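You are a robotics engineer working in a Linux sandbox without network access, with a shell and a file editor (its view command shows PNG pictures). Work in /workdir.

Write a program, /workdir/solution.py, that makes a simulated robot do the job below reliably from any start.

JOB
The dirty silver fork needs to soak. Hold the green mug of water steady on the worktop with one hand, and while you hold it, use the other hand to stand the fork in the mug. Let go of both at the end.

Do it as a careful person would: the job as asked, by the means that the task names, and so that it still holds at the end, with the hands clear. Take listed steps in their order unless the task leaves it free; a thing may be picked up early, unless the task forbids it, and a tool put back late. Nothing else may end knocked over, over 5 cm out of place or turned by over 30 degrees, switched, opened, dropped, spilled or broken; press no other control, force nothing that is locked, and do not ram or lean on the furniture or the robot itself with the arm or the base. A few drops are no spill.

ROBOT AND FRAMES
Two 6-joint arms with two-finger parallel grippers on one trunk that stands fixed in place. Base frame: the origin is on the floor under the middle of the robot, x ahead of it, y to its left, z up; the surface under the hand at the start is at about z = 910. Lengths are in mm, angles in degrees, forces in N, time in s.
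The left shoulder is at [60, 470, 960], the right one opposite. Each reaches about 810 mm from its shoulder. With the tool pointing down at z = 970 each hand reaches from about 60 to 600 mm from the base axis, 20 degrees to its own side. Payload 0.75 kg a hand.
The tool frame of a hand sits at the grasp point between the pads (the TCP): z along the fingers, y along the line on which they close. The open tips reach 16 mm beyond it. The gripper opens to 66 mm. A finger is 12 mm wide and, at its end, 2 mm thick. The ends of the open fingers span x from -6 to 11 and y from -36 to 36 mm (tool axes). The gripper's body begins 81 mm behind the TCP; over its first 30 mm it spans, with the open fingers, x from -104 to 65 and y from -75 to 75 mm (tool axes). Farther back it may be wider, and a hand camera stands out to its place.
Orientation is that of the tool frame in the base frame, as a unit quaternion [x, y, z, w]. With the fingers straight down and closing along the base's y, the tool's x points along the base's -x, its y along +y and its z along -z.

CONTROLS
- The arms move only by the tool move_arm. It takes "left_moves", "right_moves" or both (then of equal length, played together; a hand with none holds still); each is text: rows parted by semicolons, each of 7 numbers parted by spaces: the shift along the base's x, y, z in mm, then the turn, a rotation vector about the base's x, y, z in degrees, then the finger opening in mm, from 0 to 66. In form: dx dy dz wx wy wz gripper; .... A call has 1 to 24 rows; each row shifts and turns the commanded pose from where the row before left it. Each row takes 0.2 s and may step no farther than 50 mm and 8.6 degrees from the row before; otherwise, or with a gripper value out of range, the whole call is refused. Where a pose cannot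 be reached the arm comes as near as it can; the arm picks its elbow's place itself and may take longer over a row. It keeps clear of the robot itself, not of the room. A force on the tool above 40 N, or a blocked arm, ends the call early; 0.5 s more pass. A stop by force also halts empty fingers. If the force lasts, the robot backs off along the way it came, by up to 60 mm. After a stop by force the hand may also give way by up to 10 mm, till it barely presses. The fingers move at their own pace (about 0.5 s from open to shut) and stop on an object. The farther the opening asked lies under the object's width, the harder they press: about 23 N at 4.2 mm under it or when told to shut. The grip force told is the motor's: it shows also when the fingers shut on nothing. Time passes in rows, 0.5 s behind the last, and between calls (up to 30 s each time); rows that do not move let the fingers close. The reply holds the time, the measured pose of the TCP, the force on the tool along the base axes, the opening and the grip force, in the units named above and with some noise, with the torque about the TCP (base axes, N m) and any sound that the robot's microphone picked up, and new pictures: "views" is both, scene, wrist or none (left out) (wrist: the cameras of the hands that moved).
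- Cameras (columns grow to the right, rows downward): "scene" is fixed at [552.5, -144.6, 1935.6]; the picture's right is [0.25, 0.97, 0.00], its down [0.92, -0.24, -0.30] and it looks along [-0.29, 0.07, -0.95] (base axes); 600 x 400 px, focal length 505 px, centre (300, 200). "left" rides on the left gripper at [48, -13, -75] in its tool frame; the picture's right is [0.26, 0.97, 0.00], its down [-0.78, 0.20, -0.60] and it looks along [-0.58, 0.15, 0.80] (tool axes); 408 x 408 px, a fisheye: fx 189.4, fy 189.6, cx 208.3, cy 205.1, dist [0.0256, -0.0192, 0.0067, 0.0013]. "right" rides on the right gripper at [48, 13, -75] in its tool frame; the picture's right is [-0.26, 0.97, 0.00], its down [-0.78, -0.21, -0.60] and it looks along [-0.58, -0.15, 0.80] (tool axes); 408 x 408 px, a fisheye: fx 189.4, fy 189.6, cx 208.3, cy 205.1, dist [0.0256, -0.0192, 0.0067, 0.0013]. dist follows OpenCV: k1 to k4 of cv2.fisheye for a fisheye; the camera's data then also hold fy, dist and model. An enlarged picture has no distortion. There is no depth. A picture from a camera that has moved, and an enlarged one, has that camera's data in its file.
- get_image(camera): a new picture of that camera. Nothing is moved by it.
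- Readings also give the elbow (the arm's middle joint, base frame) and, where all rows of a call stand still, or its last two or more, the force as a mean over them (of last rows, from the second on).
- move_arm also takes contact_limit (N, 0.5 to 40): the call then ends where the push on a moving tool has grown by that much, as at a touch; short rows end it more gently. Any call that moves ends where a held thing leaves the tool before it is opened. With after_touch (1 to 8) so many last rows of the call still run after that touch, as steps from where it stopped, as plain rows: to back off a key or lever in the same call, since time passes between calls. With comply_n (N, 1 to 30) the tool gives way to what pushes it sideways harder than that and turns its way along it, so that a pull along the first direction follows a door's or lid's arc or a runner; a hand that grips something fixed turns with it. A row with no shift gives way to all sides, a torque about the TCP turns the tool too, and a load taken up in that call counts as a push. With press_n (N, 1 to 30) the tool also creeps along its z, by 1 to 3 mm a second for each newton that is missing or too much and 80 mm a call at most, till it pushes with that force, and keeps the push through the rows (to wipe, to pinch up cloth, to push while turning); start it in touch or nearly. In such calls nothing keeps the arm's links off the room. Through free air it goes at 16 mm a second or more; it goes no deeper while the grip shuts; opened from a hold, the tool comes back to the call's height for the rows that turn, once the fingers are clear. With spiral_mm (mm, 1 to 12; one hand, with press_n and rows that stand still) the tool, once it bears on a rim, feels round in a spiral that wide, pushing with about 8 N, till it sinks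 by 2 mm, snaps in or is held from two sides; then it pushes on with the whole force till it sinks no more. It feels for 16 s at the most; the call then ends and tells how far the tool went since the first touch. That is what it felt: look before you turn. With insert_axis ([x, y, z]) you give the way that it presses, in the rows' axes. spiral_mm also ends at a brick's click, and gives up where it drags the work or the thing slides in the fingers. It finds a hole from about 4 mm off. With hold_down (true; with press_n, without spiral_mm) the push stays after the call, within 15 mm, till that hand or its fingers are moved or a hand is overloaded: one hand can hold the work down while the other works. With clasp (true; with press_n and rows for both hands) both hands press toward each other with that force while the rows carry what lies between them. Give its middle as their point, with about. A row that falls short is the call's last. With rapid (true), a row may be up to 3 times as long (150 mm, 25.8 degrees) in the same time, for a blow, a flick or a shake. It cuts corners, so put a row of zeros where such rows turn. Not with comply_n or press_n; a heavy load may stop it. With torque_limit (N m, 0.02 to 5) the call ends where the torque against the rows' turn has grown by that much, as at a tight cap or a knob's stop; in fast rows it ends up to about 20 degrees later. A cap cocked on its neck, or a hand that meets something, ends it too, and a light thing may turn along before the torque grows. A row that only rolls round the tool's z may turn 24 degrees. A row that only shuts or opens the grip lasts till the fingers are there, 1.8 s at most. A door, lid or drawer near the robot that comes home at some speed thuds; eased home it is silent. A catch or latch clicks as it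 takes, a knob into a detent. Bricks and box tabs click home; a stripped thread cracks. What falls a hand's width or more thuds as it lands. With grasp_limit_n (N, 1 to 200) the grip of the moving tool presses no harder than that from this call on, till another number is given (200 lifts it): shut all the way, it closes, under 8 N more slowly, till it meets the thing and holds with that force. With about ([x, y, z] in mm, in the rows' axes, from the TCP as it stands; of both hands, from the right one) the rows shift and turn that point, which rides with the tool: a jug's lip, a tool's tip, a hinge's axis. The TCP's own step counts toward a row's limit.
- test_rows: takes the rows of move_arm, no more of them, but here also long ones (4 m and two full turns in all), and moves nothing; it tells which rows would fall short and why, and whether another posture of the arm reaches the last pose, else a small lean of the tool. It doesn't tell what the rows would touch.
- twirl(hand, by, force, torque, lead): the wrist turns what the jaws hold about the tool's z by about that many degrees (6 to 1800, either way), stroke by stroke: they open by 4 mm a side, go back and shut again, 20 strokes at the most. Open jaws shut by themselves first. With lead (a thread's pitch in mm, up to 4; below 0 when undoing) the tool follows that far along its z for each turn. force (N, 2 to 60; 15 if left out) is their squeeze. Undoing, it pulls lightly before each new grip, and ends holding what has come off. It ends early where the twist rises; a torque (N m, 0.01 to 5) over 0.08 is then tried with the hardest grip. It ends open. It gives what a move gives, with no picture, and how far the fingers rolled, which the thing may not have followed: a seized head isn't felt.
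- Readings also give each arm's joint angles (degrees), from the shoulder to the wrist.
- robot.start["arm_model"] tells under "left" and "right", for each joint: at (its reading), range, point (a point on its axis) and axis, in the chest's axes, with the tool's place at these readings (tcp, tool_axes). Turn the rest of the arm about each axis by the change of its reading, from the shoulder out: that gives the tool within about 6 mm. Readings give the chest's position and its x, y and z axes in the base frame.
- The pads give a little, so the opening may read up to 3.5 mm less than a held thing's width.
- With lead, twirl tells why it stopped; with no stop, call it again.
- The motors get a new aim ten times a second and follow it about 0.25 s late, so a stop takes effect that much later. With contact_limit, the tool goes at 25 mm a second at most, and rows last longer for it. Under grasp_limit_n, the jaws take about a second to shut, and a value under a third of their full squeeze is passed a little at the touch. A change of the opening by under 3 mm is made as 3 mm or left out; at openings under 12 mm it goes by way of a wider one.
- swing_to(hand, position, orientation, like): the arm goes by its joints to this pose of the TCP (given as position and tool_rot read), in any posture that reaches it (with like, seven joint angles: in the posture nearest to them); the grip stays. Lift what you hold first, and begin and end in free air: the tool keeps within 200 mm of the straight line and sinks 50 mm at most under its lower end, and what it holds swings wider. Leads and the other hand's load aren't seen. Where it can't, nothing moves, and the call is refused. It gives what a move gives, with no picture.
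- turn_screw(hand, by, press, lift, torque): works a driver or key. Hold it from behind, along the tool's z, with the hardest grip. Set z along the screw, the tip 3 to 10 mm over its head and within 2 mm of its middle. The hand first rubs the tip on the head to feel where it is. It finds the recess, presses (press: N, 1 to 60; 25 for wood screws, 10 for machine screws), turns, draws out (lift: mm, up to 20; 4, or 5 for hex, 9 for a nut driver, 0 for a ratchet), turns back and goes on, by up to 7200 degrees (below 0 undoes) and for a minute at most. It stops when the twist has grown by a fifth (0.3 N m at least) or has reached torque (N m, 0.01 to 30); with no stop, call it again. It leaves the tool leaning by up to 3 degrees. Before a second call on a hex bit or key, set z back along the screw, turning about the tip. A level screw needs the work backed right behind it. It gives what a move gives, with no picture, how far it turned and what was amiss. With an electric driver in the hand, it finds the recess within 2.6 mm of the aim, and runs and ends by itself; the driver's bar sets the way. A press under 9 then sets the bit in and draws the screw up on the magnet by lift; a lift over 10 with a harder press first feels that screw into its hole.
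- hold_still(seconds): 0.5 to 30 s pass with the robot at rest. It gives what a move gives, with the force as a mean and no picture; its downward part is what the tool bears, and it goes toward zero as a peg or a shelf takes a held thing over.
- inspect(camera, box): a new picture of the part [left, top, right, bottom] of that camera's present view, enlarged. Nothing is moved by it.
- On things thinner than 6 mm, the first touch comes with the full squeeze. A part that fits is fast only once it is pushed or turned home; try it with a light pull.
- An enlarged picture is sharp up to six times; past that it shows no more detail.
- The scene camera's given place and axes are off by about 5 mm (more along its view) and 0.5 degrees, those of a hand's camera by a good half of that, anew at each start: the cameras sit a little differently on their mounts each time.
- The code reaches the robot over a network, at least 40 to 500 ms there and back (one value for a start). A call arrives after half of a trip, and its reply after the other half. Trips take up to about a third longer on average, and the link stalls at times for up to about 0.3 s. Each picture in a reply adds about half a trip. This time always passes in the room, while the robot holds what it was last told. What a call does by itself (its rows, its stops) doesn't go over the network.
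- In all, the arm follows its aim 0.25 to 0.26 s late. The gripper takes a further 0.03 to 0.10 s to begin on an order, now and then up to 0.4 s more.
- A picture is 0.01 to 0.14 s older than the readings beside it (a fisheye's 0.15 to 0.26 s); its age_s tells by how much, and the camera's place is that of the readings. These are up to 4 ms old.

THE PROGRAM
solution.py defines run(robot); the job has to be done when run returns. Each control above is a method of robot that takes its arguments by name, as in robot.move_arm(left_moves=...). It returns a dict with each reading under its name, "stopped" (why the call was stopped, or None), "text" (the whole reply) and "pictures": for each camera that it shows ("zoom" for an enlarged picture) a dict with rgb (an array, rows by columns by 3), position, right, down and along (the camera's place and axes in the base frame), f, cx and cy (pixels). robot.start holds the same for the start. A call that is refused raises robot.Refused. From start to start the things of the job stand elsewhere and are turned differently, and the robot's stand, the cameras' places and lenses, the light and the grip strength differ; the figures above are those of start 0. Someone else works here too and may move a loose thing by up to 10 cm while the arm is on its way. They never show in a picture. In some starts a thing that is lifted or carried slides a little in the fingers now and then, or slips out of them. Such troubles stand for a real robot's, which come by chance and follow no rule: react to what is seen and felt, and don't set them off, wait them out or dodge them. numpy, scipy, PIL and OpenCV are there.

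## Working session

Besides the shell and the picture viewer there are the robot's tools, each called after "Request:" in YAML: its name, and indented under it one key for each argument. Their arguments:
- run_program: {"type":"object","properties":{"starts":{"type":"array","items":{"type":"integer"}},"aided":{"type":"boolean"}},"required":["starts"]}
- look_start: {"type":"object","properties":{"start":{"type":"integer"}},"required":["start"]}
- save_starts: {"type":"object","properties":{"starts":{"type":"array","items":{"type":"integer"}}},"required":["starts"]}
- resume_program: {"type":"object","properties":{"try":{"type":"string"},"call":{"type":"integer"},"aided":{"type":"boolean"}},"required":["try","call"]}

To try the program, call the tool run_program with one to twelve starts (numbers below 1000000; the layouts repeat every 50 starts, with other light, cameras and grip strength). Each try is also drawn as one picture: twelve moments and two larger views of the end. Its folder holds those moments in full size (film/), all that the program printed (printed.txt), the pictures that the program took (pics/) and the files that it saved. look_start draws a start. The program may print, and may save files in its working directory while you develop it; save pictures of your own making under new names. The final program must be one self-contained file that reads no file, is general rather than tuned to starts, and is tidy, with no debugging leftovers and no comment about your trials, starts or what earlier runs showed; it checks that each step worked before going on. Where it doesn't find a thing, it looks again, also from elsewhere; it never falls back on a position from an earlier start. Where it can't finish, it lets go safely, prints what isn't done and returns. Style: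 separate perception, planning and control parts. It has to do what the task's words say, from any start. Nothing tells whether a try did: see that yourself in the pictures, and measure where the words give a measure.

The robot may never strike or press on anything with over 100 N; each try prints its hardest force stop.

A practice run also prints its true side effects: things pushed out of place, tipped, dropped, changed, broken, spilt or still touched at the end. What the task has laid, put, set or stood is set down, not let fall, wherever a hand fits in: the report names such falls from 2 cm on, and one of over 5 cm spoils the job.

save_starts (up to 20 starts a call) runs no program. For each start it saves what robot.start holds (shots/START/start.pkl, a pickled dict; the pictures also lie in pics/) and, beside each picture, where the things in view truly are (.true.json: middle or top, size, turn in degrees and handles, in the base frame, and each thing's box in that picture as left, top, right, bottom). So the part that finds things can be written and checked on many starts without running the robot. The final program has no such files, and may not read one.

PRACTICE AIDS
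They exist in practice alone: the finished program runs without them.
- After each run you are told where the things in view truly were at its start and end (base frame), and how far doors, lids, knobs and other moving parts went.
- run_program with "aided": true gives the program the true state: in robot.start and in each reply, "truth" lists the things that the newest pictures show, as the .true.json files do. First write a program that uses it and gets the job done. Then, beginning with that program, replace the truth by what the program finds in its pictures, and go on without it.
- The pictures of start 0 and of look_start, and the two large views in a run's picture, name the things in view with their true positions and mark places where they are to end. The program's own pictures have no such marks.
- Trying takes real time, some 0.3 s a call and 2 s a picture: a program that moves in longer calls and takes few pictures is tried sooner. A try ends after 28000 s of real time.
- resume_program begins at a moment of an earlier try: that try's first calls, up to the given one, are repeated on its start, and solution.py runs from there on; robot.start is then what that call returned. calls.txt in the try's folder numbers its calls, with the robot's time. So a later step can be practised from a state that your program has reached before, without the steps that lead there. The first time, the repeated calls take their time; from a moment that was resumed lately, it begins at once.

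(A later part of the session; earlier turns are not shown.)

```bash
cd /workdir && ls -R src tools && wc -l src/* tools/* && cat src/00_head.py src/10_see.py
```

```text
src:
00_head.py
10_see.py
30_kin.py
31_plan.py
40_control.py

tools:
aided1.py
base.py
build.sh
dev.py
exp_slack.py
last.sh
lib.py
mont.py
plot.py
rect.py
tab.py
v.py
v2.py
  175 src/00_head.py
  245 src/10_see.py
  114 src/30_kin.py
  262 src/31_plan.py
  112 src/40_control.py
   98 tools/aided1.py
   36 tools/base.py
    2 tools/build.sh
   26 tools/dev.py
   17 tools/exp_slack.py
    2 tools/last.sh
   32 tools/lib.py
   13 tools/mont.py
   13 tools/plot.py
   25 tools/rect.py
   25 tools/tab.py
    8 tools/v.py
    9 tools/v2.py
 1214 total
"""Stand the dirty fork in the green mug while the other hand holds the mug steady.

Parts: shapes and geometry, perception (pictures to poses), planning (poses to grips and
paths), control (the arms), and the job, which checks each step before it takes the next.
Lengths are in mm, angles in degrees, forces in N; poses are 4 x 4 matrices in the base frame.
"""
import itertools
from dataclasses import dataclass

import cv2
import numpy as np
from scipy import ndimage
from scipy.linalg import block_diag
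from scipy.spatial.transform import Rotation

HANDS = ("left", "right")
WORKTOP = 910.0
X, Y, Z = np.eye(3)


# ======================================================================================
# Geometry
# ======================================================================================

def unit(v):
    v = np.asarray(v, float)
    return v / np.maximum(np.linalg.norm(v, axis=-1, keepdims=True), 1e-9)


def wrap(angle):
    return (angle + 180.0) % 360.0 - 180.0


def heading(angle):
    """The level unit vector that points this way."""
    a = np.radians(angle)
    return np.stack([np.cos(a), np.sin(a), np.zeros_like(a)], -1)


def bearing(v):
    return np.degrees(np.arctan2(v[..., 1], v[..., 0]))


def turn(rotvec):
    """The pose that turns by this rotation vector."""
    rotvec = np.asarray(rotvec, float)
    pose = np.tile(np.eye(4), rotvec.shape[:-1] + (1, 1))
    matrices = Rotation.from_rotvec(rotvec.reshape(-1, 3), degrees=True).as_matrix()
    pose[..., :3, :3] = matrices.reshape(rotvec.shape[:-1] + (3, 3))
    return pose


def about(axis, angle):
    return turn(np.asarray(angle, float)[..., None] * axis)


def shift(offset):
    offset = np.asarray(offset, float)
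    pose = np.tile(np.eye(4), offset.shape[:-1] + (1, 1))
    pose[..., :3, 3] = offset
    return pose


def place(pose):
    return pose[..., :3, 3]


def carry(pose, points):
    """Points given in a pose's frame, in the frame that the pose is given in."""
    return np.asarray(points, float) @ np.swapaxes(pose[..., :3, :3], -1, -2) + place(pose)[..., None, :]


def spot(pose, point):
    return carry(pose, [point])[..., 0, :]


def inverse(pose):
    return np.linalg.inv(pose)


def gap(start, goal):
    """The shift and the rotation vector, in base axes, that lead from one pose to another."""
    rotvec = Rotation.from_matrix(goal[:3, :3] @ start[:3, :3].T).as_rotvec(degrees=True)
    return np.concatenate([place(goal) - place(start), rotvec])


def nudge(pose, step):
    """The pose after a step such as gap() gives."""
    moved = turn(step[3:]) @ pose
    moved[:3, 3] = place(pose) + step[:3]
    return moved


def standing(x, y, yaw):
    """The pose of a thing that rests on the worktop."""
    return shift(np.stack(np.broadcast_arrays(x, y, WORKTOP), -1)) @ about(Z, yaw)


def yaw_of(pose):
    return bearing(pose[..., :3, 0])


def grid(*values):
    """Every combination of the values, one array for each kind."""
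    return np.array(list(itertools.product(*values)), float).T


# ======================================================================================
# Shapes
# ======================================================================================

# The mug's frame: origin under its middle, x toward the handle, z up.
MUG_RADIUS, MUG_FOOT_RADIUS, MUG_BORE = 39.3, 37.8, 35.3
MUG_HEIGHT, MUG_FLOOR = 95.0, 6.0
HANDLE_WIDTH, HANDLE_THICKNESS = 14.0, 7.5
HANDLE_LINE = np.array([(r, 0.0, z) for r, z in [
    (42, 78.5), (47, 81), (54, 82), (60, 80), (65.5, 76), (70, 70), (72.5, 63), (73, 56),
    (72, 48.5), (69, 40), (64.5, 32.5), (58.5, 26), (51, 21), (43, 18)]])

# The fork's frame as it lies face up: origin under its middle, x toward the tines, z up.
# Its profile: x, the height of the blade and half its width.
FORK_PROFILE = np.array([
    (-97.5, 1.5, 1.5), (-95, 1.5, 4.3), (-90, 1.5, 5.6), (-80, 1.8, 5.4), (-60, 3.4, 4.9),
    (-45, 5.3, 4.5), (-27, 7.5, 3.9), (-5, 10.5, 2.9), (5, 11.8, 2.5), (15, 12.4, 2.9),
    (20, 12.2, 4.0), (25, 11.3, 6.1), (30, 10.0, 8.3), (35, 8.2, 10.3), (40, 6.2, 11.6),
    (47, 3.7, 12.3), (55, 1.8, 12.2), (62, 1.3, 12.1), (68, 2.2, 12.0), (75, 5.2, 11.8),
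    (85, 11.8, 11.5), (97.5, 20.8, 11.0)])
FORK_END, FORK_TINES_ROOT = 97.5, 51.0
FORK_TIP = np.array([FORK_END, 0.0, 20.8])
FORK_RISE = 5.7  # by how much the line from the handle's end to the tips rises


def fork_height(x):
    return np.interp(x, FORK_PROFILE[:, 0], FORK_PROFILE[:, 1])


def fork_half_width(x):
    return np.interp(x, FORK_PROFILE[:, 0], FORK_PROFILE[:, 2])


def fork_points(x, y=0.0):
    x, y = np.broadcast_arrays(np.asarray(x, float), y)
    return np.stack([x, y, fork_height(x)], -1)


def fork_balls():
    """Balls (x, y, z, radius) that cover the fork."""
    x = np.linspace(-92, 88, 11)
    return np.column_stack([fork_points(x), np.maximum(fork_half_width(x), 5.0)])


# The tool's frame is the robot's: z along the fingers, y along the line on which they close.
OPEN = 66.0
TIP_REACH, TIP_HALF_WIDTH = 16.0, 6.0
FINGER_SECTIONS = [  # z, half the distance of the two balls, their radius
    (11, 4.0, 3.0), (2, 6.0, 4.5), (-8, 7.0, 6.3), (-20, 8.5, 8.5), (-36, 11.0, 11.5),
    (-54, 15.0, 13.0), (-72, 9.0, 13.0)]
FINGER_BALLS = 4 * len(FINGER_SECTIONS)


def hand_balls(hand, opening):
    """Balls (x, y, z, radius) that cover a gripper: first the fingers, from the tips on."""
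    fingers = [(sx * x, sy * (opening / 2 + 0.85 * r), z, r)
               for z, x, r in FINGER_SECTIONS for sx in (-1, 1) for sy in (-1, 1)]
    rail = [(x, y, -96, 21) for x in (-10, 10) for y in (-58, -29, 0, 29, 58)]
    cameras = [(-88, 0, -116, 32), (-50, 0, -118, 22), (53, 13 if hand == "right" else -13, -78, 15)]
    wrist = [(0, 0, -135, 38), (0, 0, -170, 38), (0, 0, -200, 40)]
    return np.array(fingers + rail + cameras + wrist, float)


def carry_balls(pose, balls):
    centres = carry(pose, balls[:, :3])
    return np.concatenate([centres, np.broadcast_to(balls[:, 3:], centres.shape[:-1] + (1,))], -1)


# ======================================================================================
# Perception
# ======================================================================================

def blur(image, sigma):
    return cv2.GaussianBlur(image, (0, 0), sigma, borderType=cv2.BORDER_REPLICATE)


def slopes(image, sigma):
    """How much the image changes over sigma pixels, to the right and downward."""
    smooth = blur(image, sigma)
    return [cv2.Sobel(smooth, -1, *way, scale=sigma / 8) for way in ((1, 0), (0, 1))]


def peaks(image, sigma):
    """By how much the image stands out from what is round it."""
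    return blur(image, sigma) - blur(image, 3 * sigma)


class View:
    """A picture with its camera."""

    def __init__(self, picture):
        self.eye = np.array(picture["position"], float)
        self.axes = np.array([picture["right"], picture["down"], picture["along"]], float)
        self.focal = np.array([picture["f"], picture.get("fy", picture["f"])], float)
        self.centre = np.array([picture["cx"], picture["cy"]], float)
        self.dist = picture.get("dist")
        self.size = np.array(picture["rgb"].shape[1::-1])
        red, green, blue = cv2.split(np.log(blur(picture["rgb"].astype(np.float32), 0.7) + 10))
        self.light, self.redness, self.warmth = (red + green + blue) / 3, red - green, red - blue
        self.green = np.clip((green - np.maximum(red, blue) - 0.02) / 0.2, 0, 1)

    def pixels(self, points):
        local = ((np.asarray(points) - self.eye) @ self.axes.T).astype(np.float32)
        across, along = local[..., :2], local[..., 2:]
        if self.dist is None:
            across = across / np.maximum(along, 1e-3)
        else:
            radius = np.maximum(np.hypot(across[..., :1], across[..., 1:]), 1e-6)
            angle = np.arctan2(radius, along)
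            across = across / radius * angle * np.polyval([*self.dist[::-1], 1], np.minimum(angle, 1.5) ** 2)
        return (across * self.focal + self.centre).astype(np.float32)

    def shows(self, points):
        pixels = self.pixels(points)
        inside = np.all((pixels > 1) & (pixels < self.size - 2), -1)
        return inside if self.dist is None else inside & (np.linalg.norm(pixels - self.centre, axis=-1) < 0.52 * self.size[0])

    def scale(self, point):
        """Pixels to a mm at this point."""
        side = unit(np.cross(point - self.eye, self.axes[1]))
        return float(np.linalg.norm(self.pixels(point + side) - self.pixels(point)))

    def directions(self, points, ways):
        """How these ways from the points run in the picture, as complex numbers of length 1."""
        return unit(self.pixels(points + 0.5 * ways) - self.pixels(points)) @ [1, 1j]

    def sample(self, image, points):
        """The image's values at a table of points; 0 outside it."""
        return cv2.remap(image, self.pixels(points), None, cv2.INTER_LINEAR)

    def edges(self, scale):
        """Two layers that hold the edges' doubled angle, whichever side is the darker; 1 for a clear edge."""
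        gx, gy = slopes(self.light, max(0.35 * scale, 0.8))
        return np.dstack([gx * gx - gy * gy, 2 * gx * gy]) / (gx * gx + gy * gy + 0.02 ** 2)[..., None]

    def box(self, points):
        """The part of the picture that holds the points, or None if hardly any of them is in it."""
        if self.shows(points).mean() < 0.2:
            return None
        pixels = np.clip(self.pixels(points), 0, self.size)
        low = np.minimum(pixels.min(0), self.size - 24)
        return [int(v) for v in (*low, *np.maximum(pixels.max(0), low + 24))]


class ForkSigns:
    """What tells of the fork in a view: its edges, the red-brown dirt on its tines, its grey handle."""

    TINES = np.array([-10.3, -3.45, 3.45, 10.3])
    DIRT = fork_points(74.0)

    def __init__(self, view, near, grey=0.15):
        self.view, self.scale, self.grey = view, view.scale(near), grey
        self.edges = view.edges(self.scale)
        self.dirt = np.clip(view.redness, 0.06, 0.42) / 0.1
        self.dull = np.clip(view.warmth, 0.0, 0.35) / -0.04

    def image(self, fuzz):
        sigma = max(fuzz * self.scale, 0.6)
        return np.dstack([blur(self.edges, sigma) * (1 + 0.4 * max(sigma - 1, 0)),
                          peaks(self.dirt, max(sigma, 1.2 * self.scale)), peaks(self.dull, max(sigma, 2.5 * self.scale))])

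    def marks(self, pose):
        """Points on the fork, and the weight of each of the image's layers at them."""
        x, side = grid(np.r_[-96.5, -95:20:5.0, 20:51:2.5], (-1, 1))
        outline = fork_points(x, side * fork_half_width(x))
        ways = fork_points(x + 1, side * fork_half_width(x + 1)) - outline
        x, y = grid(np.arange(52, 97, 5.5), self.TINES)
        tines, rising = fork_points(x, y), fork_points(x + 1, y) - fork_points(x, y)
        lines = np.concatenate([outline, [fork_points(-FORK_END)], tines + 1.2 * Y, tines - 1.2 * Y])
        ways = np.concatenate([ways, [Y], rising, rising])
        share = np.r_[np.full(len(outline), 0.75 / len(outline)), 0.05, np.full(2 * len(tines), 0.1 / len(tines))]
        turned = -share * self.view.directions(carry(pose, lines), ways @ pose[:3, :3].T) ** 2
        clean, handle = fork_points(*grid((33, 38), (-6, 0, 6))), fork_points(np.arange(-92, 42, 7.0))
        weights = block_diag(np.column_stack([turned.real, turned.imag]),
                             np.r_[np.full(len(tines), 0.8 / len(tines)), np.full(len(clean), -0.2 / len(clean))][:, None],
                             np.full((len(handle), 1), self.grey / len(handle)))
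        return np.concatenate([lines, tines, clean, handle]), weights


class MugSigns:
    """What tells of the mug's body in a view: the outline of its green wall and the green line round its rim."""

    def __init__(self, view, near):
        self.view, self.scale = view, view.scale(near)

    def image(self, fuzz):
        sigma = max(fuzz * self.scale, 0.7)
        line = 3 * peaks(self.view.green, max(sigma, 1.2 * self.scale))
        return np.dstack([*(2.5 * slope for slope in slopes(self.view.green, sigma)), line])

    def marks(self, pose):
        eye = spot(inverse(pose), self.view.eye)
        toward, half = bearing(eye), np.degrees(np.arccos(MUG_RADIUS / max(np.hypot(*eye[:2]), MUG_RADIUS + 1)))
        near, far = heading(toward + half * np.linspace(-1, 1, 24)), heading(toward + np.linspace(half, 360 - half, 24))
        rises = np.linspace(8, MUG_HEIGHT - 4, 16)[:, None] * Z
        top = (MUG_HEIGHT - 0.5) * Z
        left, right = (MUG_RADIUS * near[k] + rises for k in (0, -1))
        # Each stretch of the outline runs with the green on its right in the picture.
        stretches = [left, MUG_FOOT_RADIUS * near[::-1] + Z, right[::-1], (MUG_RADIUS - 1) * near + top]
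        lines = np.concatenate([(s[1:] + s[:-1]) / 2 for s in stretches])
        ways = np.concatenate([np.diff(s, axis=0) for s in stretches])
        seen = carry(pose, lines)
        lengths = np.linalg.norm(np.cross(ways, unit(lines - eye)), axis=1)
        inward = 1j * self.view.directions(seen, unit(ways) @ pose[:3, :3].T) * lengths
        ring = (MUG_RADIUS - 0.8) * far + top
        open_top = np.clip((eye[2] - MUG_HEIGHT) / np.hypot(*eye[:2]) - 0.2, 0, 1)
        weights = block_diag(np.column_stack([inward.real, inward.imag]),
                             np.full((len(ring), 1), open_top * np.radians(360 - 2 * half) * MUG_RADIUS / len(ring)))
        return np.concatenate([lines, ring]), weights / np.linalg.norm(weights, axis=1).sum()


def match(signs, image, marks, poses):
    """How well the picture agrees with the thing at each of the poses, for each layer of the image."""
    points, weights = marks
    return (signs.view.sample(image, carry(poses, points)) * weights).sum(1)


def fit(signs, poser, spread, fuzzes=(4, 4, 2.5, 2.5, 1.5, 1.5, 1, 1, 0.6, 0.6, 0.6), first=3000):
    """The pose at which a thing agrees best with a picture, and how well it does for each layer.

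    poser makes poses of rows of numbers, which are expected to lie about 0 with this spread."""
    random = np.random.default_rng(0)
    spread = np.asarray(spread, float)
    tried, best, images = 1.2 * random.normal(size=(first, len(spread))), np.zeros((1, len(spread))), {}
    for fuzz in fuzzes:
        if fuzz not in images:
            images[fuzz] = signs.image(fuzz)
        layers = match(signs, images[fuzz], signs.marks(poser(best[:1] * spread)[0]), poser(tried * spread))
        order = np.argsort(0.006 * (tried ** 2).sum(1) - layers.sum(1))[:40]
        best = tried[order]
        a, b, c = best[random.integers(len(best), size=(3, 700))]
        tried = np.concatenate([best, a + 0.5 * (b - c) + 0.03 * fuzz * random.normal(size=a.shape)])
    return poser(best[:8].mean(0, keepdims=True) * spread)[0], layers[order[0]]


def near_pose(pose, pivot=(0.0, 0.0, 0.0)):
    """A poser for shifts along, and turns about, a pose's own axes."""
    return lambda rows: pose @ shift(pivot + rows[:, :3]) @ turn(rows[:, 3:]) @ shift(-np.asarray(pivot))


def fit_mug(view, mug, spread, lift=0.0, tilt=0.0, known_turn=True):
    """The mug's pose in a view, looked for near this pose, and how well its body and its handle are seen."""
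    signs = MugSigns(view, spot(mug, 70 * Z))
    fuzzes = (7, 7, 4) * (spread > 20) + (4, 4, 2.5, 2.5, 1.5, 1.5, 1, 1, 0.6, 0.6)
    body, layers = fit(signs, near_pose(mug, 70 * Z), (spread, spread, lift, tilt, tilt, 0), fuzzes)

    circle = MUG_RADIUS * heading(np.arange(0, 360, 10.0))
    hull = cv2.convexHull(view.pixels(carry(body, np.concatenate([circle, circle + MUG_HEIGHT * Z]))).astype(np.int32))
    outline = cv2.polylines(np.ones_like(view.green), [hull], True, 0, int(4 * signs.scale) + 1)
    beyond = cv2.fillConvexPoly(outline * (2 * view.green - 1), hull, 0)
    edges = blur(view.edges(signs.scale) * outline[..., None], signs.scale)

    turns = np.arange(-15, 15.1, 0.5) if known_turn else np.arange(0, 360.0)
    poses = body @ about(Z, turns)
    line = carry(poses, HANDLE_LINE)
    middle, ways = line[:, 1:-1], unit(line[:, 2:] - line[:, :-2])
    side = unit(np.cross(ways, middle - view.eye))
    broad = np.sum(side * poses[:, None, :3, 1], -1, keepdims=True) ** 2
    half = side / 2 * np.sqrt(broad * HANDLE_WIDTH ** 2 + (1 - broad) * HANDLE_THICKNESS ** 2)
    green = np.mean([view.sample(beyond, middle + k * half) for k in (-0.8, 0, 0.8)], (0, 2))
    edge = np.mean([view.sample(edges, middle + k * half) @ [1, -1j] * -view.directions(middle, ways) ** 2
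                    for k in (-1, 1)], (0, 2)).real
    best = np.argmax(green + edge - known_turn * 0.03 * (turns / 5) ** 2)
    return poses[best], layers.sum(), green[best] + edge[best]


def fit_fork(view, fork, spread, twist, lift=0.0, tilt=0.0):
    """The lying fork's pose in a view, looked for near this pose, and how well its outline and its dirt are seen."""
    pose, layers = fit(ForkSigns(view, place(fork)), near_pose(fork), (spread, spread, lift, tilt, tilt, twist))
    return pose, layers[:2].sum(), layers[2]


CELL = 4.0
MAP_X, MAP_Y = np.arange(120, 901, CELL), np.arange(-760, 761, CELL)


def level(height):
    """The points of the worktop's map, at this height above it."""
    return np.stack(np.broadcast_arrays(MAP_X[:, None], MAP_Y, WORKTOP + height), -1)


def summits(points, values, least, count):
    """The points at the highest summits of a map, within the robot's reach."""
    values = np.where((points[..., 0] < 720) & (np.abs(points[..., 1]) < 560), values, 0)
    found = (values == ndimage.maximum_filter(values, 17)) & (values > least)
    return points[found][np.argsort(-values[found])[:count]]


def mug_guesses(view):
    """Poses near which the mug may stand: where the view is green, the nearest to the robot's middle first."""
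    points = level(65)
    found = summits(points, blur(view.sample(view.green, points) * view.shows(points), 4), 0.05, 5)
    return [standing(x, y, 0.0) for x, y, _ in sorted(found, key=lambda p: np.hypot(p[0] - 400, p[1]))]


def fork_guesses(view):
    """Poses near which the fork may lie: a red-brown patch with a handle to it, the likeliest first."""
    points = level(7)
    redness = view.sample(blur(np.clip(view.redness, 0.04, 0.35), 1.0), points)
    shown = view.shows(points)
    x, y = grid((-6, -3, 0, 3, 6), (-6, -3, 0, 3, 6))
    guesses = []
    for patch in summits(points, peaks(np.where(shown, redness, np.median(redness[shown])), 2), 0.006, 10):
        signs = ForkSigns(view, patch)
        image, scan = signs.image(2.5), []
        for yaw in np.arange(0, 360, 4.0):
            poses = standing(patch[0] + x, patch[1] + y, yaw) @ shift(-66 * X)
            scores = np.minimum(match(signs, image, signs.marks(poses[12]), poses), 0.25).sum(1)
            scan.append((scores.max(), poses[scores.argmax()]))
        guesses.append(max(scan, key=lambda item: item[0]))
    return [pose for score, pose in sorted(guesses, key=lambda item: -item[0])[:4]]
```

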